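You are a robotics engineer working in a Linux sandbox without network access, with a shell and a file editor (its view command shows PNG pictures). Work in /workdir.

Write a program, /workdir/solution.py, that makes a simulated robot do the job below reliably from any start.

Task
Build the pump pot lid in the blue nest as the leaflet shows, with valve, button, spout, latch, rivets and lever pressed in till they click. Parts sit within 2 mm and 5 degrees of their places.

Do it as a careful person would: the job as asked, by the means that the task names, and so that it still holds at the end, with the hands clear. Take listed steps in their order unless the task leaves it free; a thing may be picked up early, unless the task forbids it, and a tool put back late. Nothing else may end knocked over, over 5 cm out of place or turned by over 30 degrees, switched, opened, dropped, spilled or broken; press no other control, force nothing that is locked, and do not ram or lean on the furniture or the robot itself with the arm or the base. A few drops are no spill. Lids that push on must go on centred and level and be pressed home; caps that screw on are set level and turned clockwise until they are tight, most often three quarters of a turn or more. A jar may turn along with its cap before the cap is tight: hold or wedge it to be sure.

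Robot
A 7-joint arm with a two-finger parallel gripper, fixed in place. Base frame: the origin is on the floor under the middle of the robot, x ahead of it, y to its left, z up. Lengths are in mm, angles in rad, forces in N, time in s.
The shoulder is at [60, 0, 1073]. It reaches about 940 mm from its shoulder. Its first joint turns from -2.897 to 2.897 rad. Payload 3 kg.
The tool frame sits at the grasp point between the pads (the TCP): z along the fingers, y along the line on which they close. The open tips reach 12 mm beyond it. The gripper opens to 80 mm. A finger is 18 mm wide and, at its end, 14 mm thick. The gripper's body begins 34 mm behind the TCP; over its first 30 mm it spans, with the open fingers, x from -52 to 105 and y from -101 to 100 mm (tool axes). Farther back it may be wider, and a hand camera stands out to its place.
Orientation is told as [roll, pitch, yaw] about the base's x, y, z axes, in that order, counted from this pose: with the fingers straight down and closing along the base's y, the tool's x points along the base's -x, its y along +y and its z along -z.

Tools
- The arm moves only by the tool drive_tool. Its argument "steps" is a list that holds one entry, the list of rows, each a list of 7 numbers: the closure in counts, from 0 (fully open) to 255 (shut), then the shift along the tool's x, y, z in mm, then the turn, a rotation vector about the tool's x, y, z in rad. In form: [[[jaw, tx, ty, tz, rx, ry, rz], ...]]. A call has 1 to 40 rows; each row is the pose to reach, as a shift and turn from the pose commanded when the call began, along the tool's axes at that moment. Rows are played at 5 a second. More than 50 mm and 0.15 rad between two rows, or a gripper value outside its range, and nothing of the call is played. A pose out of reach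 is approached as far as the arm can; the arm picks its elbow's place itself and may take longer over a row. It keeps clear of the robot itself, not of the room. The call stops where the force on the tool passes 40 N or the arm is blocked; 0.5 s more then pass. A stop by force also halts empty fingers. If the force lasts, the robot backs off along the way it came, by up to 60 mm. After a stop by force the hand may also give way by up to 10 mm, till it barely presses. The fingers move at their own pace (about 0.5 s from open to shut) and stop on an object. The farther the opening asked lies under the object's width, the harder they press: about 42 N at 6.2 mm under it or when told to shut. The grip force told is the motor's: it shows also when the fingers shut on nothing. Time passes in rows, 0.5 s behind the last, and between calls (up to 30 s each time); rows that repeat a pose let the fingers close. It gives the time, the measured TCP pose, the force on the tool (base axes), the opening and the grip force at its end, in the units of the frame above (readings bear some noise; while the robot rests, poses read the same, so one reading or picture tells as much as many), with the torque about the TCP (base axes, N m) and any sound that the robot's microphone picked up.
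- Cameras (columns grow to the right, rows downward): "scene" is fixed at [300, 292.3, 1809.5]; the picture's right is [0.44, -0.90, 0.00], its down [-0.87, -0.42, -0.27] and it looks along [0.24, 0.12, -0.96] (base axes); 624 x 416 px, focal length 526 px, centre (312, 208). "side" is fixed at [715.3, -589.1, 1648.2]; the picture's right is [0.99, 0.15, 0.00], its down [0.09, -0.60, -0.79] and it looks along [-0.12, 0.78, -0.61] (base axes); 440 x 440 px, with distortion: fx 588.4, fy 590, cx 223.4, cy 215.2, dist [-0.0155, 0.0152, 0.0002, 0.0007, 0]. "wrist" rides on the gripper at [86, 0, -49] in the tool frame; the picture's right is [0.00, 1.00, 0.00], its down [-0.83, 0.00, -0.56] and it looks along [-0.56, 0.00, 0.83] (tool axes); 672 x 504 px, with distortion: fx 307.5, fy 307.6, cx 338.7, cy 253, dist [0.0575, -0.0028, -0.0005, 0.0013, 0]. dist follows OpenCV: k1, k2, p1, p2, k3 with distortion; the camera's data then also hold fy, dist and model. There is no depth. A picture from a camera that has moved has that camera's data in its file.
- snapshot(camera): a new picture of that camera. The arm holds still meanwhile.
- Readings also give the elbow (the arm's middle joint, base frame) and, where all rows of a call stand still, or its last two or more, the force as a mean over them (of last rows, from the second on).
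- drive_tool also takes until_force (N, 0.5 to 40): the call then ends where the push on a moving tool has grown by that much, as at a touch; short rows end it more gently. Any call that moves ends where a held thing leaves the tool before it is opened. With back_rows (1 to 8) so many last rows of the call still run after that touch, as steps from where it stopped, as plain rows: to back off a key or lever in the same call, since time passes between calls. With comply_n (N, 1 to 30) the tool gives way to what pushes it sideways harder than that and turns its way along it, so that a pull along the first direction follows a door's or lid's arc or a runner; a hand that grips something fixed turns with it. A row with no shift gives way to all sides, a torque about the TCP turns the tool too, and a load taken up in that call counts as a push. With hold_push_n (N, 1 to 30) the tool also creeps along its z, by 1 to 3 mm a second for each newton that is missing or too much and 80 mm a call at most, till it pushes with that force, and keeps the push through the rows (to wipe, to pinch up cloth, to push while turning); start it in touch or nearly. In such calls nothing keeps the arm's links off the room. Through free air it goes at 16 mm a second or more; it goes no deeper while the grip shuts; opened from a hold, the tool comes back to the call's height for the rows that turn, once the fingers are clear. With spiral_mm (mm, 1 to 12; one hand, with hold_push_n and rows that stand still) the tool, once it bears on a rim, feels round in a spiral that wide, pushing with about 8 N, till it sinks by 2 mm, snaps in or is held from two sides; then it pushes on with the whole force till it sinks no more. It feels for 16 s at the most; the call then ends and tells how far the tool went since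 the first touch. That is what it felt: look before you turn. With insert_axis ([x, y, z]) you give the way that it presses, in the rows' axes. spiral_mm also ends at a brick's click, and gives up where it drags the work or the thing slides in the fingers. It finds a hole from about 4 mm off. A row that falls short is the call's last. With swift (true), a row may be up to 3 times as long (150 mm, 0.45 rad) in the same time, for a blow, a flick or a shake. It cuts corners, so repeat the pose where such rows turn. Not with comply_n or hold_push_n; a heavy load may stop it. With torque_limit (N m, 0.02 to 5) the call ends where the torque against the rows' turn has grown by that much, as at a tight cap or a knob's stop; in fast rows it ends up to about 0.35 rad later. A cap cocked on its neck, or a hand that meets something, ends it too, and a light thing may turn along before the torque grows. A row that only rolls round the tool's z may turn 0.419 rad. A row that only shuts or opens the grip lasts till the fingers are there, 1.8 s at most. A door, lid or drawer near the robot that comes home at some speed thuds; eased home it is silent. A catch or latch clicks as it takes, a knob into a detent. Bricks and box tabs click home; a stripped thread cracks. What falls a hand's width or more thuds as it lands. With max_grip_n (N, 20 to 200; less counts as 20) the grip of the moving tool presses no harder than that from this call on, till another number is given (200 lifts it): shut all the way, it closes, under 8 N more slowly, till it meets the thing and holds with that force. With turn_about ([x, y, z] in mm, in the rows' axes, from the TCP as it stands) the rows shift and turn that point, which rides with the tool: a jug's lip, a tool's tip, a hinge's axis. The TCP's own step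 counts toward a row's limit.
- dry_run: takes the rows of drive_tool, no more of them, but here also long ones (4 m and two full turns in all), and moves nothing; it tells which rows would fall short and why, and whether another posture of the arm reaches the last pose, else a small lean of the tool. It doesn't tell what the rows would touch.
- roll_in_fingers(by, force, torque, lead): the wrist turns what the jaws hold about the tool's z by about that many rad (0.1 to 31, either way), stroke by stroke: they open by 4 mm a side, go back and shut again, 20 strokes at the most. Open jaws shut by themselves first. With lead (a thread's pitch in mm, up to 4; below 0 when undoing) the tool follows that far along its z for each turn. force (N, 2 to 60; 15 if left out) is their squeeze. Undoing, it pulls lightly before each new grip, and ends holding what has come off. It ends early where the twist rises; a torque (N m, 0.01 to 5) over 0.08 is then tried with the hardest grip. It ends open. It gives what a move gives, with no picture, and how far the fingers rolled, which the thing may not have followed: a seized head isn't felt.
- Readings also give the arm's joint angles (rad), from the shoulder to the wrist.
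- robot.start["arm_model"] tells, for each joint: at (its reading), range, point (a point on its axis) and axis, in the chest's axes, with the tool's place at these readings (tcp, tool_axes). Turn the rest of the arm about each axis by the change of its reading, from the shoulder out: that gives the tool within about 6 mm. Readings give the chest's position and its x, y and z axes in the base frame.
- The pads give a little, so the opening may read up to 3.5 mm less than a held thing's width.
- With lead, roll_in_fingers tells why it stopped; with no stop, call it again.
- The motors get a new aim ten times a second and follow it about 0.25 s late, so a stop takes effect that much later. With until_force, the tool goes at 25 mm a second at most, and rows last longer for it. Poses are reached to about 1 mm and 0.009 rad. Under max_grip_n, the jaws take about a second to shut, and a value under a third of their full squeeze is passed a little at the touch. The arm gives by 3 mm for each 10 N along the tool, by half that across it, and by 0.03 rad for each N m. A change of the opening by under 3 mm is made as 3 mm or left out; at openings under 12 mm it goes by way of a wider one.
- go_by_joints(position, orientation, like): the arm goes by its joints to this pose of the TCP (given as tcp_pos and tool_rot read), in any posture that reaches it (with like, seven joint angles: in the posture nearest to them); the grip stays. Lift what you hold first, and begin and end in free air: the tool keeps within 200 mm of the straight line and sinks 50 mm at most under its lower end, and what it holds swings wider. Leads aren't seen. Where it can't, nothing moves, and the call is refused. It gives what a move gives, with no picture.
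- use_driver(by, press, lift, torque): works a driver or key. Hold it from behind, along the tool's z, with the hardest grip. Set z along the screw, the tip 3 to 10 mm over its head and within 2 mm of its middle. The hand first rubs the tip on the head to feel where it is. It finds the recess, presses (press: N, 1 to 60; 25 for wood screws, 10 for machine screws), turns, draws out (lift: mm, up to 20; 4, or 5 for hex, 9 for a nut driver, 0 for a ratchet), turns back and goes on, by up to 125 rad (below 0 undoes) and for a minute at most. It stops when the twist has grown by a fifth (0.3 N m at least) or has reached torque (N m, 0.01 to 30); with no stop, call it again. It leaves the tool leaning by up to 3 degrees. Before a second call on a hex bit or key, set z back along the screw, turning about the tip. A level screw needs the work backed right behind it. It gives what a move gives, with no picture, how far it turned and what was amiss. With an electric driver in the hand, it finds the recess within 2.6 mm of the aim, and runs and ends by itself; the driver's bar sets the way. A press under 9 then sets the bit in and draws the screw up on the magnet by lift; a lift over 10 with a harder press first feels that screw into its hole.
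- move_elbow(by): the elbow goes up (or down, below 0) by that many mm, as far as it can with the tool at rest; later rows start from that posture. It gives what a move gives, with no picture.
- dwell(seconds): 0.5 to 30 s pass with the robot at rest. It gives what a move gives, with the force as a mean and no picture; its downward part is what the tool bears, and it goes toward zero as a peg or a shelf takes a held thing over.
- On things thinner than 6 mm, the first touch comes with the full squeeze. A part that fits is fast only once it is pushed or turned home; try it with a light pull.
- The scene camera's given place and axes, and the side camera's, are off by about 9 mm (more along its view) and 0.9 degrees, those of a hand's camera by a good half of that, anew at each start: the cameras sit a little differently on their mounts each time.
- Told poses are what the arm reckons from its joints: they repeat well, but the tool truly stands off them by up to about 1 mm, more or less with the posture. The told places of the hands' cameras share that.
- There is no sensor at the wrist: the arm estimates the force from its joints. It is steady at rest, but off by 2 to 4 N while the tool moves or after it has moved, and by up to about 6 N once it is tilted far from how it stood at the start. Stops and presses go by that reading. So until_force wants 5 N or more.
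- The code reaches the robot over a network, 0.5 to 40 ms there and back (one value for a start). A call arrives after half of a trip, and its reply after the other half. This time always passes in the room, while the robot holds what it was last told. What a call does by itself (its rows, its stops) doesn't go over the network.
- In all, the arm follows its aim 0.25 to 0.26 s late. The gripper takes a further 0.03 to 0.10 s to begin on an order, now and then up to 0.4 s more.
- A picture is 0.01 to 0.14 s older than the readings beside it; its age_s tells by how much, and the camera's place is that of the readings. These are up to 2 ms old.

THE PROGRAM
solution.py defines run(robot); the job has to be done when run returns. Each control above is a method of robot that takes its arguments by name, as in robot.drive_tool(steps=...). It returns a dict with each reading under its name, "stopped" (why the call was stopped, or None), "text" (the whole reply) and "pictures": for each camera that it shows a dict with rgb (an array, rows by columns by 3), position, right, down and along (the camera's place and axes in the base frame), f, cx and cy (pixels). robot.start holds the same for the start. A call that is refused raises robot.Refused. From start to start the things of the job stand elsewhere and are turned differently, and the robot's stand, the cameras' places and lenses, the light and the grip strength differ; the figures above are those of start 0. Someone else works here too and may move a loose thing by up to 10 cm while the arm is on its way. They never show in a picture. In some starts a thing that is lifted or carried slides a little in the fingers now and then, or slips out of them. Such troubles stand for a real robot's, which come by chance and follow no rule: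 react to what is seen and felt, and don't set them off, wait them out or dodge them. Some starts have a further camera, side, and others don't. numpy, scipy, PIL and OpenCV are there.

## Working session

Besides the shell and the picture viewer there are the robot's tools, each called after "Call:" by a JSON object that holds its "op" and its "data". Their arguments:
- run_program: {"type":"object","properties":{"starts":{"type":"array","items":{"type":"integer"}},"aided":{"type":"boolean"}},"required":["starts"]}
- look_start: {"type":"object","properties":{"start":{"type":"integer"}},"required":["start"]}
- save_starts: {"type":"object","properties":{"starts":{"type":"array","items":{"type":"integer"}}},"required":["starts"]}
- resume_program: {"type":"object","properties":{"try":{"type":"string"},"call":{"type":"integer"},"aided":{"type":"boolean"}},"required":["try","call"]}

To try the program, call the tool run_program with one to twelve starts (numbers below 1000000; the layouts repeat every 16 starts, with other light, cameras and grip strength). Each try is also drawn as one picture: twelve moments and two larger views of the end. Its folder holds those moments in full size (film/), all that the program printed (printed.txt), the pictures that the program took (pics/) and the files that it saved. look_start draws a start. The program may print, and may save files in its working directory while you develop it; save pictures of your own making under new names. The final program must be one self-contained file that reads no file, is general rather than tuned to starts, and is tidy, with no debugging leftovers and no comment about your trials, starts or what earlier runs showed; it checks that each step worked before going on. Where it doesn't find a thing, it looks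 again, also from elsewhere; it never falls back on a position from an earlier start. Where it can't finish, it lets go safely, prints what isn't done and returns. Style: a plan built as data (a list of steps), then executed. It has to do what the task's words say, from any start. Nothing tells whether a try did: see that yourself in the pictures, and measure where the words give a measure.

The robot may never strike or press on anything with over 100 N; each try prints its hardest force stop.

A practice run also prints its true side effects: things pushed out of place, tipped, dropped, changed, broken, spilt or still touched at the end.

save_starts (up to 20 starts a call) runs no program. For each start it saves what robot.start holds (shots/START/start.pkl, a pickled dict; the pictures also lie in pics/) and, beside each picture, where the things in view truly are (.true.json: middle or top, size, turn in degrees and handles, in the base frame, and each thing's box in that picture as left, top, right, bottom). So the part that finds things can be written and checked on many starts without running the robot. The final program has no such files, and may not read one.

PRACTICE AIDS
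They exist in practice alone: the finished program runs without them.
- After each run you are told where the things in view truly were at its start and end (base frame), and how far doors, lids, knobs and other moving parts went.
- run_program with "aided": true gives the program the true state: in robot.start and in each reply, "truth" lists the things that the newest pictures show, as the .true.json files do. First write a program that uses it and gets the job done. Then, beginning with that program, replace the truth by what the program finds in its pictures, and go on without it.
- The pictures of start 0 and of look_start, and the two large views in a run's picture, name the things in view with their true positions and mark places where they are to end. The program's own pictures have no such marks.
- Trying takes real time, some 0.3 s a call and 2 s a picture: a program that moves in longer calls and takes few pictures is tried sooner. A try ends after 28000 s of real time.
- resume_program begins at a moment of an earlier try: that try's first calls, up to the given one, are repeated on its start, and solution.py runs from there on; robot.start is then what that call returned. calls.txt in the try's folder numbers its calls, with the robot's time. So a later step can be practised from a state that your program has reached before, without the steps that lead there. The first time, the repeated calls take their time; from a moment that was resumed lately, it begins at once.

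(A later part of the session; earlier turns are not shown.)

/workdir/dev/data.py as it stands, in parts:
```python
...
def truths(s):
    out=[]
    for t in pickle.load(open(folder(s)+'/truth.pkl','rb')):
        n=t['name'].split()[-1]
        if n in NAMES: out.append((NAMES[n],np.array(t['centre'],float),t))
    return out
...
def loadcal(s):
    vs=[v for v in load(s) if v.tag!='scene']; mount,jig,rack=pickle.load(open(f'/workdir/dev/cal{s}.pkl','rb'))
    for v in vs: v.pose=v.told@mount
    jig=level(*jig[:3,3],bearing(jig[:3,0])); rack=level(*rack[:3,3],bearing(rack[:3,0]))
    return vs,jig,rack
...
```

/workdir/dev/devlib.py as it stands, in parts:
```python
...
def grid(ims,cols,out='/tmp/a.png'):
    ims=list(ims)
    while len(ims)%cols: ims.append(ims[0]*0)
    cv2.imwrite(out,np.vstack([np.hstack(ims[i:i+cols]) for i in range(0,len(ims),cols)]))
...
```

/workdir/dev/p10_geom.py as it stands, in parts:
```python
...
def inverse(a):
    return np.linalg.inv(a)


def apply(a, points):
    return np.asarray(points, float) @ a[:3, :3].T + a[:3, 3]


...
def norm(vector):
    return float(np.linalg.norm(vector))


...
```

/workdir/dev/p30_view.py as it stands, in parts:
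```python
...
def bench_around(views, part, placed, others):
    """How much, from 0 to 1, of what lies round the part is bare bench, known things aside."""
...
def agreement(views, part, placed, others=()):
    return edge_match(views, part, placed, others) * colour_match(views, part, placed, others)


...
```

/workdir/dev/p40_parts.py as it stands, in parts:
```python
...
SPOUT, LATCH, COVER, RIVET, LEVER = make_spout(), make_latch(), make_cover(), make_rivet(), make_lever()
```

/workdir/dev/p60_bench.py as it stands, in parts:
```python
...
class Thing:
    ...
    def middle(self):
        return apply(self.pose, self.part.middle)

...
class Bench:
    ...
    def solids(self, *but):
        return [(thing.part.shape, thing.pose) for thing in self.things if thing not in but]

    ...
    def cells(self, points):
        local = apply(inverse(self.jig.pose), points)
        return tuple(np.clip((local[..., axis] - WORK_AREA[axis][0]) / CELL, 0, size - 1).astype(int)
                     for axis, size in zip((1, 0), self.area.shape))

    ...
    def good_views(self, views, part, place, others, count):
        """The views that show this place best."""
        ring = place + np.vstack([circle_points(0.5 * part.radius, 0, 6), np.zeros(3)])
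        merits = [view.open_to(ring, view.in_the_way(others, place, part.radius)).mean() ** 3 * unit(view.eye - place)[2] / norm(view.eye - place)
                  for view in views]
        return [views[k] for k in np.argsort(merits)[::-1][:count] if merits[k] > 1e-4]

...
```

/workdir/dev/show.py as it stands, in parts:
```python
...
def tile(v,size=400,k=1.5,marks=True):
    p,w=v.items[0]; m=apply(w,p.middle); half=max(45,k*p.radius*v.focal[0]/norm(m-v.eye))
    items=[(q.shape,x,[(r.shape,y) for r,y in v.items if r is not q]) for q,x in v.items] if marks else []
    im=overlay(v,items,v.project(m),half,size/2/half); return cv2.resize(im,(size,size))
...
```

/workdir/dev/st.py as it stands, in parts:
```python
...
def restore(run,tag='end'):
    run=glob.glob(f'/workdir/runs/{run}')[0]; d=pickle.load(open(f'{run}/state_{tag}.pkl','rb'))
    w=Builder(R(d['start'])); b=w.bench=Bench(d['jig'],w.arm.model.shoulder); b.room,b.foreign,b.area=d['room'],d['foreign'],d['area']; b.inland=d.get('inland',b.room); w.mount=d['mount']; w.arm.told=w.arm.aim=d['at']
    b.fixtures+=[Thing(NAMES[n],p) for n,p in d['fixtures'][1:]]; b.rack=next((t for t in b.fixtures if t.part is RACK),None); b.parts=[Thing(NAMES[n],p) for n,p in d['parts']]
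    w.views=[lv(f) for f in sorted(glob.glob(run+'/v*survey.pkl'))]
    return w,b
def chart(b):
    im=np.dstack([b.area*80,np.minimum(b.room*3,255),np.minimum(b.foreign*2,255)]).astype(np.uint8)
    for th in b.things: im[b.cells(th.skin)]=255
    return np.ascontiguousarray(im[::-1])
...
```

```bash
cd /workdir/runs/023_start48; ls | head -30; cat printed.txt; sed -n '14,28p;188,200p;348,362p' log.txt | cut -c1-330
```

```text
calls.txt
film
film.png
log.txt
pics
printed.txt
say.txt
solution.py
state_end.pkl
state_prepared.pkl
state_survey.pkl
v000survey.pkl
v001survey.pkl
v002survey.pkl
v003survey.pkl
v004survey.pkl
v005survey.pkl
v006survey.pkl
v007survey.pkl
v008survey.pkl
v009inspect.pkl
v010inspect.pkl
v011hover.pkl
v012aim.pkl
v013inspect.pkl
v014inspect.pkl
v015hover.pkl
v016aim.pkl
v017inspect.pkl
v018inspect.pkl
Stopped, as the hand was held up on its way. Not done: spout, cover, rivet, rivet, rivet, lever.
19.0 [ 644.3  278.3 1001.4] [-0.2, 1.0, 0.2] 80.0 [0.41, 0.22, -0.01, 2.2, -0.46, 0.13, -2.59] []
21.6 [687.7 237.8 988. ] [0.7, 0.5, -1.0] 80.0 [0.38, 0.38, 0.01, 1.81, -0.23, 0.8, -1.3] []
24.1 [ 659.1  237.6 1004. ] [0.4, 0.5, -1.4] 80.0 [0.38, 0.56, -0.0, 1.41, -0.0, 1.48, 0.0] []
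24.8 [ 659.1  237.7 1003.9] [0.2, 0.5, -1.5] 80.0 [0.38, 0.56, -0.0, 1.41, -0.0, 1.48, 0.0] []
27.7 [ 319.   611.  1004.1] [0.3, -0.9, -1.8] 80.0 [1.15, 0.63, 0.03, 1.29, -0.02, 1.53, 0.01] []
29.2 [ 318.2  611.5 1004.2] [0.1, -1.5, -0.7] 80.0 [1.15, 0.63, 0.03, 1.28, -0.02, 1.53, 0.01] []
33.8 [643.7 224.1 885.1] [-1.0, 0.7, -2.3] 80.0 [0.42, 0.56, 0.0, 1.74, -0.25, 1.06, -0.68] []
35.3 [644.2 223.6 884.9] [-2.2, 1.9, -2.6] 80.0 [0.42, 0.56, 0.0, 1.73, -0.25, 1.06, -0.68] []
53.8 [264.2 782.7 855.4] [1.6, -2.0, -1.5] 80.0 [1.4, 1.08, 0.01, 0.99, -0.63, 1.0, -1.47] ['stopped: the force on the tool passed its limit at 44 N (the readings are from after the stop)']
55.6 [635.5 524.7 858.9] [0.7, -0.1, 0.1] 80.0 [0.79, 0.85, 0.0, 1.46, -0.98, 0.61, -1.47] []
57.3 [720.  152.5 842.2] [0.2, 1.2, 0.4] 80.0 [0.18, 0.62, -0.01, 1.9, -1.33, 0.23, -1.47] []
58.1 [720.  152.7 842.2] [0.1, 1.2, 0.5] 80.0 [0.18, 0.62, -0.0, 1.9, -1.32, 0.23, -1.48] []
59.8 [777.  110.  855.1] [-2.2, -0.4, -0.6] 80.0 [0.19, 0.72, -0.0, 1.66, -0.64, 0.58, -2.11] []
61.5 [772.7 140.3 851.6] [-0.6, -0.1, -1.5] 80.0 [0.22, 0.81, -0.03, 1.42, 0.03, 0.91, -2.72] []
62.2 [773.  140.3 851.9] [-0.5, -1.0, -2.5] 80.0 [0.22, 0.81, -0.03, 1.42, 0.02, 0.91, -2.72] []
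328.2 [620.6 186.9 833.8] [1.6, 0.8, 0.1] 20.0 [0.3, 0.46, 0.02, 2.15, 1.72, 0.4, -2.25] []
330.4 [632.3 320.4 848.4] [0.5, 0.2, -0.9] 20.0 [0.38, 0.68, 0.01, 1.7, 0.73, 0.98, -1.33] []
332.5 [654.9 230.4 852.9] [1.8, -0.4, -3.3] 20.0 [0.45, 0.89, 0.0, 1.25, -0.26, 1.54, -0.4] []
333.2 [654.7 230.7 852.9] [1.3, -0.3, -3.2] 20.0 [0.45, 0.89, 0.0, 1.25, -0.26, 1.55, -0.4] []
335.4 [624.5 191.5 864.9] [-0.9, -1.0, -1.1] 20.0 [0.3, 0.43, 0.03, 2.05, -0.02, 0.66, -0.6] []
336.1 [624.4 191.4 864.6] [-0.8, -0.5, -1.2] 20.0 [0.3, 0.44, 0.03, 2.05, -0.02, 0.66, -0.6] []
358.7 [515.9 577.9 855.5] [1.2, -0.6, -1.0] 20.0 [0.92, 0.8, 0.03, 1.47, -0.37, 0.81, -1.09] []
360.3 [260.8 784.3 850.3] [3.0, -1.9, 0.6] 20.0 [1.39, 1.07, 0.02, 1.03, -0.61, 0.95, -1.46] ['stopped: the force on the tool passed its limit at 43 N (the readings are from after the stop)']
361.9 [283.7 720.6 922.5] [-0.4, 0.4, 0.2] 20.0 [1.38, 0.72, -0.03, 1.48, -0.75, 0.84, -1.47] []
362.6 [283.2 720.7 922.1] [0.3, 0.1, 0.5] 20.0 [1.38, 0.72, -0.02, 1.48, -0.75, 0.84, -1.47] []
364.5 [369.8 723.  922.2] [0.7, -0.9, -1.3] 20.0 [1.14, 0.99, 0.04, 0.92, -0.04, 1.23, -1.84] []
365.3 [369.7 723.2 922.3] [0.6, -0.4, -1.4] 20.0 [1.14, 0.99, 0.04, 0.92, -0.04, 1.23, -1.84] []
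367.4 [369.6 723.5 922.7] [0.7, -0.4, -1.4] 14.0 [1.14, 0.99, 0.04, 0.92, -0.04, 1.23, -1.84] []
587.2 [586.7 500.4 827. ] [1.8, 0.3, 2.1] 23.2 [0.75, 0.84, 0.02, 1.46, -0.08, 0.82, -3.1] []
588.1 [586.2 500.1 825.9] [0.9, 0.6, -1.8] 30.2 [0.75, 0.84, 0.02, 1.46, -0.08, 0.82, -3.1] []
590.1 [586.  499.6 861.1] [0.6, 0.9, -0.9] 30.2 [0.74, 0.78, 0.03, 1.47, -0.08, 0.86, -3.1] []
591.1 [588.7 504.1 895.3] [0.5, -0.1, -1.7] 30.2 [0.69, 0.76, 0.09, 1.4, -0.07, 0.97, -3.26] []
591.8 [589.  504.  895.5] [0.4, -0.6, -1.4] 30.2 [0.69, 0.76, 0.09, 1.4, -0.07, 0.98, -3.26] []
595.1 [543.4 484.3 884. ] [0.7, -0.3, 1.0] 30.2 [0.74, 0.55, 0.01, 1.93, -1.15, 0.26, -1.65] []
595.8 [543.6 484.3 883.8] [0.7, -0.2, 1.0] 30.2 [0.73, 0.55, 0.01, 1.93, -1.15, 0.26, -1.66] []
598.2 [272.3 791.4 862.8] [4.9, -7.0, 2.9] 30.2 [1.38, 1.02, 0.0, 1.12, -0.78, 0.82, -1.6] ['stopped: the force on the tool passed its limit at 75 N (the readings are from after the stop)']
599.2 [270.2 790.9 862.6] [2.8, -5.1, 0.3] 30.2 [1.38, 1.02, 0.01, 1.13, -0.77, 0.81, -1.57] ['stopped in row 2: the force on the tool passed its limit at 48 N (the readings are from after the stop)']
600.2 [268.6 790.6 862.2] [2.3, -3.1, 0.4] 30.2 [1.38, 1.01, 0.01, 1.14, -0.78, 0.8, -1.55] ['stopped in row 2: the force on the tool passed its limit at 43 N (the readings are from after the stop)']
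```

```bash
cd /workdir/runs/023_start48; sed -n '15,26p' calls.txt | cut -c1-400; ls film
```

```text
15 16.2 s drive_tool
16 16.2 s snapshot
17 18.2 s go_by_joints
18 19.0 s drive_tool
19 19.0 s snapshot
20 21.6 s go_by_joints
21 24.1 s go_by_joints
22 24.8 s drive_tool
23 24.8 s snapshot
24 27.7 s go_by_joints
25 29.2 s drive_tool
26 29.2 s snapshot
00_0s.png
01_24s.png
02_60s.png
03_91s.png
04_115s.png
05_149s.png
06_189s.png
07_235s.png
08_290s.png
09_400s.png
10_497s.png
11_607s.png
```

```bash
cd /workdir/runs/023_start48; cat say.txt | cut -c1-220 | head -80; cd /workdir/dev; cat st.py; cat show.py
```

```text
mount [1.0 3.6 -6.5] top 750.26 jig1.00 rac0.85 cov0.84 hou0.73 bel0.77 but0.70 lat0.81 lev0.83 val0.71 spr0.75 spo0.70 riv0.87 riv0.85 riv0.84
inspect latch 9 [(0.8, 0)] err [-0.4 .10 0.2]
 move latch 0.79 w 24 lean -15 -15 short 0.00 ASIDE
 hover 11 0.78 [.11 -0.3 .04]
 grip 23.00 24 [0.4 0.2 .12]
 load 12 0.75 [0.4 -.09 -0.2] [-.00 .01 .00] err [-0.3 -0.7 0.2]
 near [-0.7 -0.4] [-.04 -0.3]
 down [-0.2 -0.2 0.2] [0.8 1.3 2.2] []
inspect latch 13 [(0.88, 0)] err [.00 -0.3 0.4]
 move latch 2.55 w 24 lean 45 -45 short 0.00 RACK
 hover 15 0.86 [-0.3 .12 -.01]
 grip 23.00 24 [0.2 -0.5 0.3]
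 load 16 0.94 [-0.2 0.2 -0.3] [-.01 .01 -.00] err [0.3 -0.9 0.4]
 base 0.83 [0.3 -.15 -.14 -.00 -.00 .00]
 near [-0.6 0.3] [.12 .05]
 down [-.15 .13 0.6] [0.3 -1.1 8.2] []
inspect latch 17 [(0.9, 1)] err [0.6 0.4 -0.9]
inspect rivet 19 [(0.81, 0)] err [.10 -0.7 1.1]
 move rivet 0.11 w 13 lean 0 0 short 0.00 ASIDE
 hover 21 0.84 [-0.3 -0.2 -.02]
 grip 11.50 13 [-.11 -0.4 .07]
 load 22 0.81 [0.7 0.4 -0.8] [-.02 -.01 .00] err [0.3 .00 -0.3]
 near [0.3 -0.2] [0.6 -0.7]
 down [0.5 -0.4 0.9] [0.9 -2.0 3.6] []
inspect rivet 23 [(0.88, 1)] err [.10 0.2 0.7]
 move rivet 3.60 w 13 lean 45 -45 short 6.64 RACK
 hover 25 0.85 [-0.3 -0.7 .02]
 grip 11.20 13 [-0.2 0.3 0.3]
 load 26 0.83 [-0.2 -.09 .00] [-.00 .00 -.00] err [1.0 1.2 0.8]
 base 0.83 [.09 -0.2 -.04 .00 -.00 -.00]
 near [.03 0.3] [-0.4 0.8]
 down [0.3 1.6 6.7] [3.1 2.9 1.0] []
inspect rivet 27 [(0.68, 1), (0.68, 2)] err [0.2 -0.5 1.8]
inspect rivet 29 [(0.86, 0)] err [0.2 -0.4 0.9]
 move rivet 0.23 w 13 lean 10 10 short 0.00 ASIDE
 hover 31 0.82 [0.2 .08 .06]
 grip 11.50 13 [0.2 -.01 -.03]
 load 32 0.81 [0.3 0.4 .14] [-.02 -.01 -.00] err [-.10 -0.4 0.6]
 near [-0.5 -0.2] [-.12 -0.3]
 down [.11 -.08 .06] [-0.5 -0.9 4.2] []
inspect rivet 33 [(0.88, 2)] err [0.4 -.00 0.7]
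 move rivet 3.58 w 13 lean 45 -45 short 6.64 RACK
 hover 35 0.89 [-0.3 -0.4 .01]
 grip 11.50 13 [0.5 -.11 0.3]
 load 36 0.81 [-.08 0.2 -3.1] [-.01 -.00 -.00] err [0.4 0.2 0.4]
 base 0.80 [-0.2 -0.2 -.10 .00 -.00 .00]
 near [-0.2 -0.6] [-0.2 -0.6]
 down [-0.4 -0.3 14.3] [0.4 0.6 1.5] ['stopped in row 5: touch']
 FEEL [1.0 0.3 2.7] [-0.2 0.9 2.0] ['since the first touch: [1.1, 0.8, -11.4]', 'd bears again, or is held from two sides']
inspect rivet 37 [(0.61, 1), (0.69, 2)] err [0.2 -.00 1.9]
inspect rivet 39 [(0.85, 0)] err [-.10 -0.8 1.0]
 move rivet 3.66 w 13 lean 50 -40 short 5.93 RACK
 hover 41 0.91 [0.5 .02 .01]
 grip 11.00 13 [.08 .13 -0.4]
 load 42 0.74 [1.4 1.7 -2.1] [.01 -.00 -.00] err [-.10 -0.9 0.2]
 base 0.80 [.04 -0.2 -.04 -.00 -.00 .00]
 near [-.07 -.14] [.13 0.4]
 down [.10 0.4 6.1] [0.3 1.2 0.9] []
inspect rivet 43 [(0.64, 1), (0.68, 2), (0.68, 2), (0.51, 81)] err [0.2 -0.4 2.4]
inspect housing 45 [(0.73, 1)] err [.10 -0.2 0.5]
 move housing 0.09 w 3.00 lean 0 0 short 0.00 JIG
 hover 47 0.84 [.00 .14 .12]
 grip 2.00 3.00 [-0.4 -0.8 -0.6]
 load 48 0.71 [1.0 -0.4 -.03] [.00 .00 -.02] err [-0.4 -1.0 0.6]
 base 0.85 [-.12 -.12 0.2 -.00 -.00 .00]
 near [-0.6 0.4] [0.2 -.05]
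 down [0.6 0.2 0.5] [0.3 -.10 3.2] []
 SEATED housing 49 0.82 base 0.88 [-0.2 0.2 -.02] tilt 0.08 yaw 0.07 err [-0.2 -0.7 0.4]
inspect valve 51 [(0.77, 0)] err [-0.2 -0.6 1.1]
 move valve 0.28 w 18 lean 2 5 short 0.00 HOUSING
 hover 53 0.79 [-.12 0.3 .09]
 grip 16.80 18 [0.3 -0.5 0.5]
 load 54 0.78 [-0.2 -0.3 0.2] [-.01 .02 -.00] err [0.2 -0.7 0.9]
 base 0.88 [0.2 -0.2 0.6 .00 -.00 -.00]
 near [-.08 -0.3] [-0.3 .01]
 down [.11 .11 1.0] [-0.3 -0.5 5.3] []
   pushing 9.80 [0.2 0.2 -1.0] [-1.0 -2.8 19.4] ['heard: snap']
 pressed 0.21
 SEATED valve 55 0.79 base 0.79 [.06 .05 0.2] tilt 0.78 yaw 1.09 err [-0.3 -0.5 0.7]
inspect spring 57 [(0.61, 1), (0.61, 1), (0.61, 1)] err [-0.2 0.2 0.5]
from show import *
class R:
    def __init__(s,start): s.start=start
def restore(run,tag='end'):
    run=glob.glob(f'/workdir/runs/{run}')[0]; d=pickle.load(open(f'{run}/state_{tag}.pkl','rb'))
    w=Builder(R(d['start'])); b=w.bench=Bench(d['jig'],w.arm.model.shoulder); b.room,b.foreign,b.area=d['room'],d['foreign'],d['area']; b.inland=d.get('inland',b.room); w.mount=d['mount']; w.arm.told=w.arm.aim=d['at']
    b.fixtures+=[Thing(NAMES[n],p) for n,p in d['fixtures'][1:]]; b.rack=next((t for t in b.fixtures if t.part is RACK),None); b.parts=[Thing(NAMES[n],p) for n,p in d['parts']]
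    w.views=[lv(f) for f in sorted(glob.glob(run+'/v*survey.pkl'))]
    return w,b
def chart(b):
    im=np.dstack([b.area*80,np.minimum(b.room*3,255),np.minimum(b.foreign*2,255)]).astype(np.uint8)
    for th in b.things: im[b.cells(th.skin)]=255
    return np.ascontiguousarray(im[::-1])
if __name__=='__main__':
    grid([chart(restore(r,'survey')[1]) for r in sys.argv[1:]],2)
from data import *
NAMES.update(jig=JIG,rack=RACK)
def lv(f):
    o=pickle.load(open(f,'rb')); v=View(o['picture']); v.pose=o['pose']; v.tool=o['tool']; v.fingers=[(finger_shape(round(o['opening'])),v.tool)]; v.name=os.path.basename(f)[:-4]
    v.items=[(NAMES[n],w) for n,w in o['items']]; return v
def tile(v,size=400,k=1.5,marks=True):
    p,w=v.items[0]; m=apply(w,p.middle); half=max(45,k*p.radius*v.focal[0]/norm(m-v.eye))
    items=[(q.shape,x,[(r.shape,y) for r,y in v.items if r is not q]) for q,x in v.items] if marks else []
    im=overlay(v,items,v.project(m),half,size/2/half); return cv2.resize(im,(size,size))
if __name__=='__main__':
    run=glob.glob(f'/workdir/runs/{sys.argv[1]}')[0]; fs=[f for a in sys.argv[2:] for f in sorted(glob.glob(f'{run}/v{a}*.pkl'))]
    n=len(fs); cols=min(n,4 if n>6 or n==4 else 3)
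    grid([tile(lv(f),int(os.environ.get('S',320 if n>3 else 420)),float(os.environ.get('K',1.6)),not os.environ.get('RAW')) for f in fs],cols)
```

View /workdir/runs/023_start48/film.png

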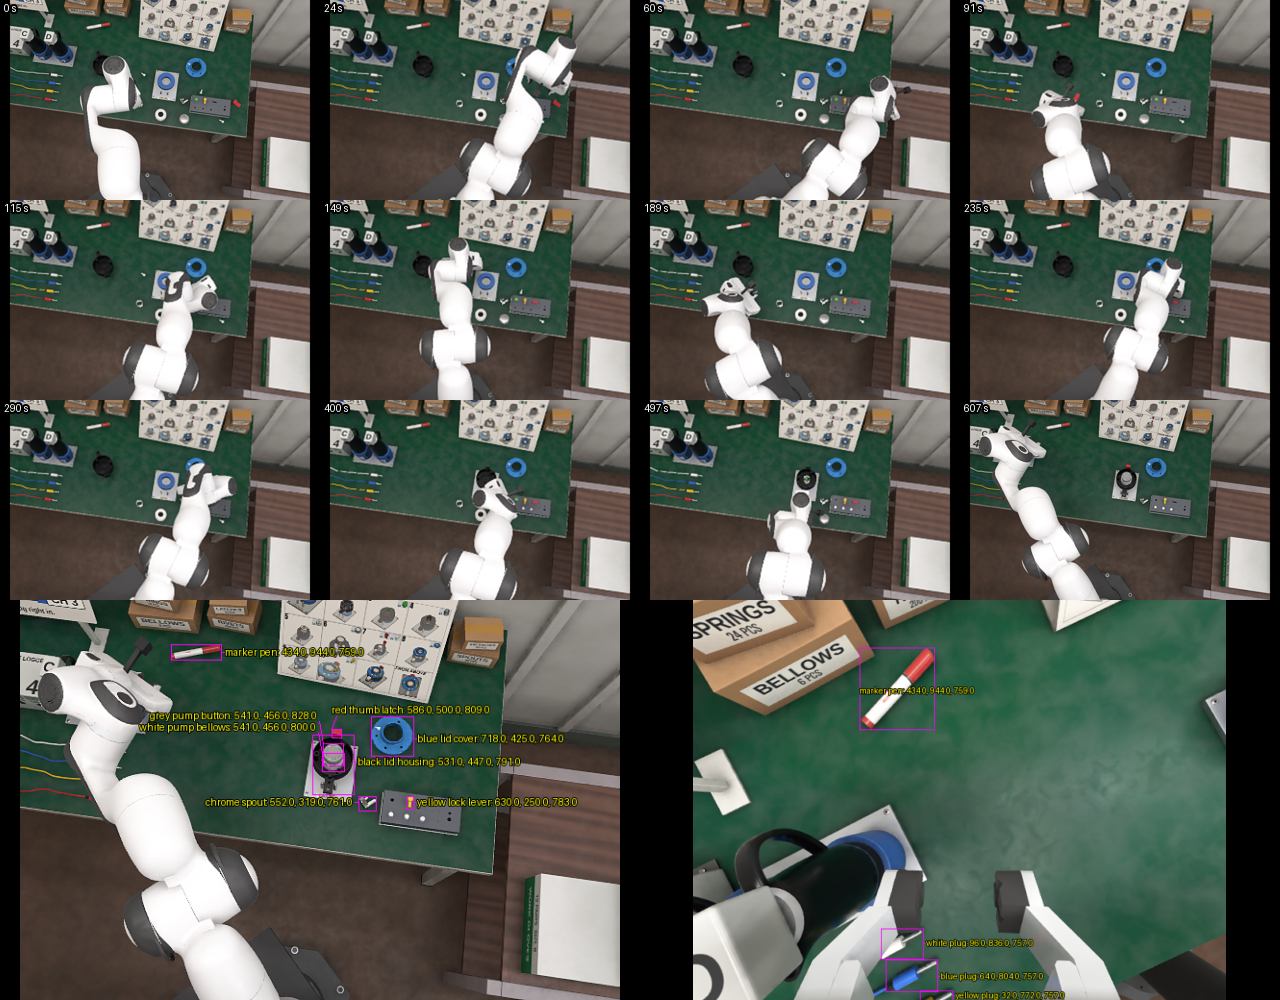

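```bash
cd /workdir/runs/023_start48; cat say.txt | cut -c1-200 | tail -n +80 | grep -v "^ \(hover\|grip\|load\|base\|near\|down\)"; cd /workdir/dev; export OMP_NUM_THREADS=1; python -c "
from st import *
w,b=restore('023_start48','survey')
for t in b.parts: print(t.part.name, t.middle.round(), apply(inverse(b.jig.pose),t.middle).round())
print(apply(inverse(b.jig.pose),np.array([264,783,855.])))
im=chart(b); 
r,c=b.cells(np.array([264,783,855.])); cv2.circle(im,(int(c),int(im.shape[0]-1-r)),4,(255,255,0),-1)
grid([cv2.resize(im,None,fx=2.5,fy=2.5,interpolation=0)],1)
"
```

```text
inspect spring 57 [(0.61, 1), (0.61, 1), (0.61, 1)] err [-0.2 0.2 0.5]
 move spring 0.06 w 33 lean -1 0 short 0.30 HOUSING
 SEATED spring 61 0.61 base 0.80 [-0.2 0.4 -0.6] tilt 2.09 yaw 0.00 err [-0.9 0.4 -.10]
inspect bellows 63 [(0.82, 0)] err [0.4 .00 .00]
 move bellows 0.52 w 56 lean 0 0 short 0.00 HOUSING
 SEATED bellows 67 0.80 base 0.80 [0.2 0.9 .13] tilt 1.06 yaw -0.00 err [-0.6 -0.2 0.3]
inspect button 69 [(0.81, 0)] err [.10 -0.2 0.6]
 move button 0.01 w 50 lean -1 0 short 0.00 HOUSING
   pushing 4.80 [0.3 0.3 -1.1] [-1.8 -2.1 11.9] ['heard: snap']
 pressed 0.44
 SEATED button 73 0.82 base 0.80 [-0.3 0.2 0.5] tilt 0.96 yaw -0.00 err [-.10 -0.4 1.0]
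inspect latch 75 [(0.7, 2)] err [-.00 1.2 0.3]
 move latch 0.14 w 24 lean -4 5 short 0.00 HOUSING
   pushing 10.00 [0.6 0.9 -1.8] [0.4 -1.4 18.1] ['heard: snap']
 pressed 0.55
 SEATED latch 80 0.88 base 0.77 [.02 0.3 0.6] tilt 0.65 yaw -0.12 err [-0.4 -0.2 1.0]
SETBACK the hand was held up on its way
SETBACK the hand was held up on its way
SETBACK the hand was held up on its way
cover [718. 424. 765.] [148. 103.  14.]
housing [327. 730. 780.] [-344.   43.   30.]
bellows [410. 328. 770.] [  -3. -183.   20.]
button [491. 240. 765.] [ 117. -188.   14.]
latch [763. 143. 757.] [378. -65.   7.]
lever [630. 249. 783.] [209. -84.  33.]
valve [600. 282. 782.] [165. -82.  32.]
spring [359. 442. 766.] [-119. -138.   16.]
spout [182. 845. 763.] [-529.   22.   13.]
rivet [469. 562. 757.] [-126.   25.    6.]
rivet [655. 303. 757.] [189. -28.   7.]
rivet [640. 120. 757.] [ 307. -168.    7.]
[-426.92405466   35.92830944  104.7357889 ]
```

View /tmp/a.png

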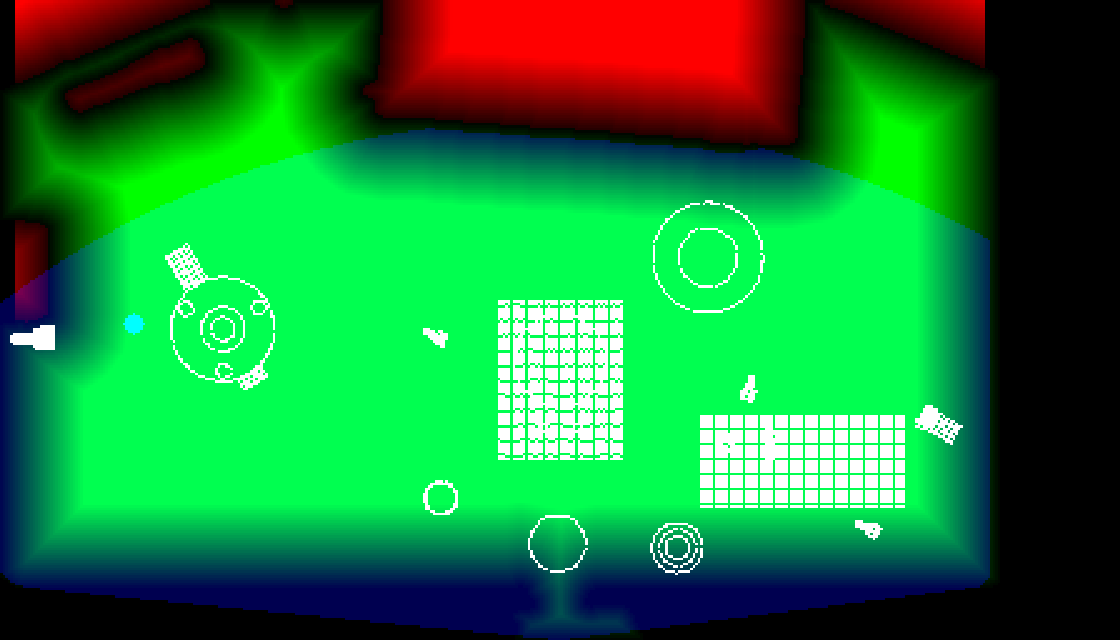

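```bash
cd /workdir/dev; cat data.py d1.py; cat p40_parts.py | head -120
```

```text
from devlib import *
from m7 import bench
import time,sys
def folder(s): return f'/workdir/runs/{"006" if s<8 else "007"}_start{s}'
def load(s):
    vs=[]
    for f in sorted(glob.glob(folder(s)+'/snap*.pkl')):
        v=loadview(f); v.at=v.o['at']; v.tag=v.name[7:]
        if v.tag!='scene': v.fingers=[(finger_shape(80),v.at)]
        vs.append(v)
    return vs
NAMES=dict(housing=HOUSING,spring=SPRING,bellows=BELLOWS,cover=COVER,valve=VALVE,button=BUTTON,spout=SPOUT,latch=LATCH,rivet=RIVET,lever=LEVER)
def truths(s):
    out=[]
    for t in pickle.load(open(folder(s)+'/truth.pkl','rb')):
        n=t['name'].split()[-1]
        if n in NAMES: out.append((NAMES[n],np.array(t['centre'],float),t))
    return out
np.set_printoptions(suppress=True,linewidth=200)
def loadcal(s):
    vs=[v for v in load(s) if v.tag!='scene']; mount,jig,rack=pickle.load(open(f'/workdir/dev/cal{s}.pkl','rb'))
    for v in vs: v.pose=v.told@mount
    jig=level(*jig[:3,3],bearing(jig[:3,0])); rack=level(*rack[:3,3],bearing(rack[:3,0]))
    return vs,jig,rack
def nearest_views(vs,c,n):
    ok=[v for v in vs if v.open_to(c[None],v.fingers)[0] and v.within(v.project(c),30)]
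    return sorted(ok,key=lambda v:norm(v.eye-c)+.3*norm(v.project(c)-v.centre))[:n]
from st import *
from multiprocessing import Pool
def one(s):
    t=time.time()
    if s.isdigit():
        s=int(s); vs,jig,rack=loadcal(s); views=[v for v in vs if v.tag in('cal','sur','rack')]
    else:
        w,b=restore(s,'survey'); views=w.views; jig=b.jig.pose; s=int(s.split('start')[1])%16
    b=Bench(jig,np.array([60,0,1073.])); b.chart(views); b.rack=r=b.find(views,RACK)[0]; b.fixtures.append(r); r.pose=level(*r.pose[:2,3],b.top,bearing(r.pose[:3,0])); txt=[]; tr=truths(s)
    for part in sorted([st.part for st in PLAN],key=SEARCH_ORDER.index):
        th=(b.find(views,part)+[None])[0]
        if th is None: txt.append('MISSING '+part.name); continue
        b.parts.append(th); e=min(norm(c-th.middle) for p,c,_ in tr if p is part)
        txt.append(f'{part.name[:2]}{th.score*100:.0f}'+(f' E{e:.0f}' if e>3 else ''))
    b.chart(views)
    pickle.dump(([(th.part.name,th.pose) for th in b.parts],b.room,b.foreign),open(f'found{s}.pkl','wb'))
    return ' '.join(txt)+f' {time.time()-t:.0f}s',chart(b)
if __name__=='__main__':
    S=sys.argv[1:] or [str(k) for k in range(16)]
    R=Pool(2).map(one,S,1)
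    for s,r in zip(S,R): print(s,r[0])
    grid([r[1] for r in R],4)


# ---------------------------------------------------------------------------
# The jig, the rack and the parts. Each part's z points up once it is built in,
# and its -y toward the spout.
# ---------------------------------------------------------------------------

PLATE_TOP, NEST_TOP, RACK_TOP, BORE = 8.0, 26.0, 30.2, 22.6
RIVET_PLACES = [polar(42, math.radians(degrees))[:2] for degrees in (60, 180, 300)]
RACK_HOLES = [(-77, -22), (-37, -22), (3, -22)]


class Part:
    """A shape with its colours and the ways in which it rests on a flat top.

    rests are turns of the part; the first is the way in which it usually lies. slumps are ways in which it
    may also end after a fall, propped on its peg.
    peg is its length below its origin, of which proud stays out of the rack; holes are x, y and yaw there.
    """

    def __init__(self, name, shape, paint, rests=(np.eye(4),), slumps=(), round_=False, peg=0.0, proud=0.0, holes=()):
        self.name, self.shape, self.paint, self.round, self.peg, self.proud = name, shape, paint, round_, peg, proud
        self.sockets = [level(x, y, RACK_TOP + proud, yaw) for x, y, yaw in holes]
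        self.skin = shape.skin(3.0)
        self.middle = (self.skin.min(0) + self.skin.max(0)) / 2
        self.radius = float(np.linalg.norm(self.skin - self.middle, axis=1).max())
        top = self.skin[self.skin[:, 2] > self.skin[:, 2].max() - 0.3]
        self.crown = (top.min(0) + top.max(0)) / 2
        self.rests = [self.laid(rest) for rest in rests]
        self.slumps = [self.laid(slump) for slump in slumps]

    def laid(self, turned):
        """The part turned so, with its middle over the origin and its lowest point on the level of the origin."""
        middle = apply(turned, self.middle)
        return shift(-middle[0], -middle[1], -apply(turned, self.skin)[:, 2].min()) @ turned

    def crust(self):
        return self.shape.crust()

    def angle_between(self, a, b):
        if self.round:
            return math.acos(np.clip(a[:3, 2] @ b[:3, 2], -1, 1))
        return norm(rotvec(a @ inverse(b)))

    def lies_flat(self, where):
        ups = np.array([rest[2, :3] for rest in self.rests + self.slumps]) - where[2, :3]
        return np.linalg.norm(ups[:, 2 * self.round:], axis=1).min() < 0.08

    def resting_poses(self, place):
        """All the ways to rest with its middle over this place of a top."""
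        count = 36 if self.radius < 40 else 60
        return [level(*place, yaw) @ rest for rest in self.rests + self.slumps
                for yaw in ([0.0] if self.round and abs(rest[2, 2]) > 0.9 else angles(count))]


UPRIGHT, UPSIDE_DOWN = np.eye(4), turn(X * math.pi)
ON_FRONT, ON_BACK = turn(X * math.pi / 2), turn(X * -math.pi / 2)
ON_RIGHT, ON_LEFT = turn(Y * math.pi / 2), turn(Y * -math.pi / 2)


def make_jig():
    shape = Shape().box(-62, 62, -98, 58, 0, PLATE_TOP).frame(-61.7, 61.7, -97.8, 57.6, PLATE_TOP)
    shape.tube(46, PLATE_TOP, NEST_TOP - 0.7, bore=BORE).ring(46, NEST_TOP - 0.7).ring(46, PLATE_TOP + 0.05)
    shape.flank(46, 9, 25).ring(BORE, PLATE_TOP + 0.05)
    for x in (-17, 17):
        shape.tube(4.5, PLATE_TOP, 47, (x, -68)).flank(4.45, 12, 42, (x, -68), 10)
    plate = np.array([(x, y, PLATE_TOP) for x in (-54, -40, 40, 54) for y in (-80, -60, 44)])
    return Part("jig", shape, [("blue", circle_points(34, NEST_TOP)), ("pale", plate)])


def make_rack():
    shape = Shape().box(-99, 99, -42, 42, 0, RACK_TOP).box(-102, 102, -45, 45, 0, 4)
    shape.frame(-98.9, 98.9, -41.9, 41.9, RACK_TOP).frame(6.35, 27.65, 17, 23, RACK_TOP, 1)
    for at, radius in [(hole, 3.45) for hole in RACK_HOLES] + [((71, -12), 4.95), ((71, 4), 3.45)]:
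        shape.ring(radius, RACK_TOP, at, 1, 20)
    top = np.array([(x, y, RACK_TOP) for x in (-57, -15, 45, 88) for y in (-33, -5, 33)])
    return Part("rack", shape, [("grey", top)])


def make_housing():
    shape = Shape().tube(51.7, 14, 58, bore=49.3).tube(51.7, 14, 18).tube(22, 0, 14).tube(11.7, 18, 28, bore=4.5)
    shape.ring(51.4, 58).ring(49.3, 58, sign=1).flank(51.8, 22, 55).ring(11.6, 28.05, sign=-1).ring(30.1, 23.7, count=40)
    for at in RIVET_PLACES:
        shape.tube(7, 18, 58, at, bore=4.2).ring(7, 58.05, at, -1, 24).ring(3.35, 57, at, 1, 14)
    shape.box(-12, 12, -91, -51, 22, 38).outline([(-12, -55), (-12, -90.9), (12, -90.9), (12, -55)], 38.05, count=16)
    shape.ring(4.8, 38.05, (0, -81), 1, 20).ring(3.35, 38.05, (0, -65), 1, 16)
    shape.line((-12, -91, 22), (-12, -55, 22), count=8).line((12, -91, 22), (12, -55, 22), count=8)
    shape.box(-12.8, 12.8, 51, 63.5, 22, 48).outline([(12.8, 53), (12.8, 63.5), (-12.8, 63.5), (-12.8, 53)], 48.05, count=10)
    shape.frame(-10.5, 10.5, 55.3, 61.6, 48.05, 1, 7)
    body = np.vstack([circle_points(46, 45), circle_points(25, 25, 8), line_points((0, -58, 30), (0, -86, 30), 8)])
    return Part("housing", shape, [("dark", body)])


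def make_cover():
    shape = Shape().tube(55, 0, 7.5, bore=52.3).tube(55, 7.5, 9.6, bore=26.2).tube(29.4, 9.6, 28.4, bore=26.2)
    shape.ring(55, 9.5).ring(55, 0.7).ring(29.4, 28.3).ring(26.2, 28.3).flank(29.4, 12, 27, count=8).ring(26.2, 8.7, sign=1)
    for at in RIVET_PLACES:
        shape.ring(3.3, 10.1, at, 1, 20)
    shape.frame(38.85, 45.15, -3.15, 3.15, 10.1, 1, 6)
    shape.outline([(0, -50.2), (5.6, -37), (-5.6, -37), (0, -50.2)], 10.1, -1, 12)
    arrow = np.array([(x, y, 10.1) for x, y in ((0, -39), (0, -41), (0, -43), (-1.5, -39.5), (1.5, -39.5))])
    return Part("cover", shape, [("blue", circle_points(49, 10, 14)), ("pale", arrow)])


def make_valve():
    shape = Shape().tube(9, 0, 11.2).tube(7.5, 11.2, 12.7).tube(4.5, -10, 0)
    shape.ring(9, 0.05).ring(9, 11.2).ring(7.5, 12.7).ring(2.1, 12.7, sign=1, count=10).flank(9, 0, 11).flank(4.5, -9, 0)
    shape.ring(3.7, -10)
    return Part("valve", shape, [("green", circle_points(5, 6, 8))], [ON_RIGHT, UPSIDE_DOWN], [turn(Y * 1.15)], True,
                peg=10, holes=[(-77.2, 18.2, 0)])


def make_spring():
    shape = Shape(see_through=True).tube(16.4, 1.4, 30.6, bore=14.2).tube(15.5, 0, 32, bore=15.1)
    shape.ring(16.5, 31, sign=-1).ring(14.1, 31, sign=1).ring(16.5, 1, sign=-1).ring(14.1, 1, sign=1)
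    return Part("spring", shape, [("wire", np.vstack([circle_points(15.3, 30.8, 24), circle_points(15.3, 1.2, 8)]))],
                [UPRIGHT, ON_RIGHT], round_=True)
```

```bash
cd /workdir/dev; export OMP_NUM_THREADS=1; cat > /tmp/q.py <<'E'
import sys; sys.path.insert(0,'/workdir/dev')
from st import *
w,b=restore('023_start48','survey')
t=[t for t in b.parts if t.part is SPOUT][0]
b.parts.remove(t)
vs=b.good_views(w.views,SPOUT,t.middle,b.solids(),3)
print([v.name for v in vs], agreement(vs,SPOUT,t.pose,b.solids()), bench_around(vs,SPOUT,t.pose,b.solids()), [norm(v.eye-t.middle).round() for v in vs])
ims=[]
for v in vs:
    v.items=[(SPOUT,t.pose)]; ims.append(tile(v,400,3))
grid(ims,3)
R=[]
for s in range(16):
    vs,jig,rack=loadcal(s)
    P=np.array([apply(inverse(jig),c) for p,c,_ in truths(s)]); R.append(P); print(s,P[:,0].min().round(),P[:,0].max().round(),P[:,1].min().round(),P[:,1].max().round(), jig[:2,3].round())
E
python /tmp/q.py; sed -n '/^def agreement/,/^def best_fit/p' p30_view.py; grep -n "def bench_around" -A16 p30_view.py
```

```text
def agreement(views, part, placed, others=()):
    return edge_match(views, part, placed, others) * colour_match(views, part, placed, others)


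def best_fit(views, part, guesses, spread, others=(), pivot=None):
230:def bench_around(views, part, placed, others):
231-    """How much, from 0 to 1, of what lies round the part is bare bench, known things aside."""
232-    marks = [np.ones(2)]
233-    for view in views:
234-        pixels = view.project(apply(placed, part.skin))
235-        centre = (pixels.min(0) + pixels.max(0)) / 2
236-        ways = circle_points(1, 0, 24)[:, :2]
237-        ring = centre + ways * (((pixels - centre) @ ways.T).max(0) + 6)[:, None]
238-        points = view.on_level(ring, apply(placed, part.skin)[:, 2].min() + 1)
239-        seen = view.open_to(points - 0.5 * Z, view.in_the_way(others, apply(placed, part.middle), 2 * part.radius + 20))
240-        marks.append(colour_share(view.sample(ring, view.rgb), "bench")[seen])
241-    return float(np.concatenate(marks).mean())
242-
243-
244-def in_sight(views, part, placed, others):
245-    """How much of the part, from 0 to 1, the best of the views has in its picture with nothing before it."""
246-    points, middle = apply(placed, part.skin[::5]), apply(placed, part.middle)Traceback (most recent call last):
  File "/tmp/q.py", line 7, in <module>
    print([v.name for v in vs], agreement(vs,SPOUT,t.pose,b.solids()), bench_around(vs,SPOUT,t.pose,b.solids()), [norm(v.eye-t.middle).round() for v in vs])
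                                                                                                                  ^^^^^^^^^^^^^^^^^^^^^^^^^^
AttributeError: 'float' object has no attribute 'round'
```

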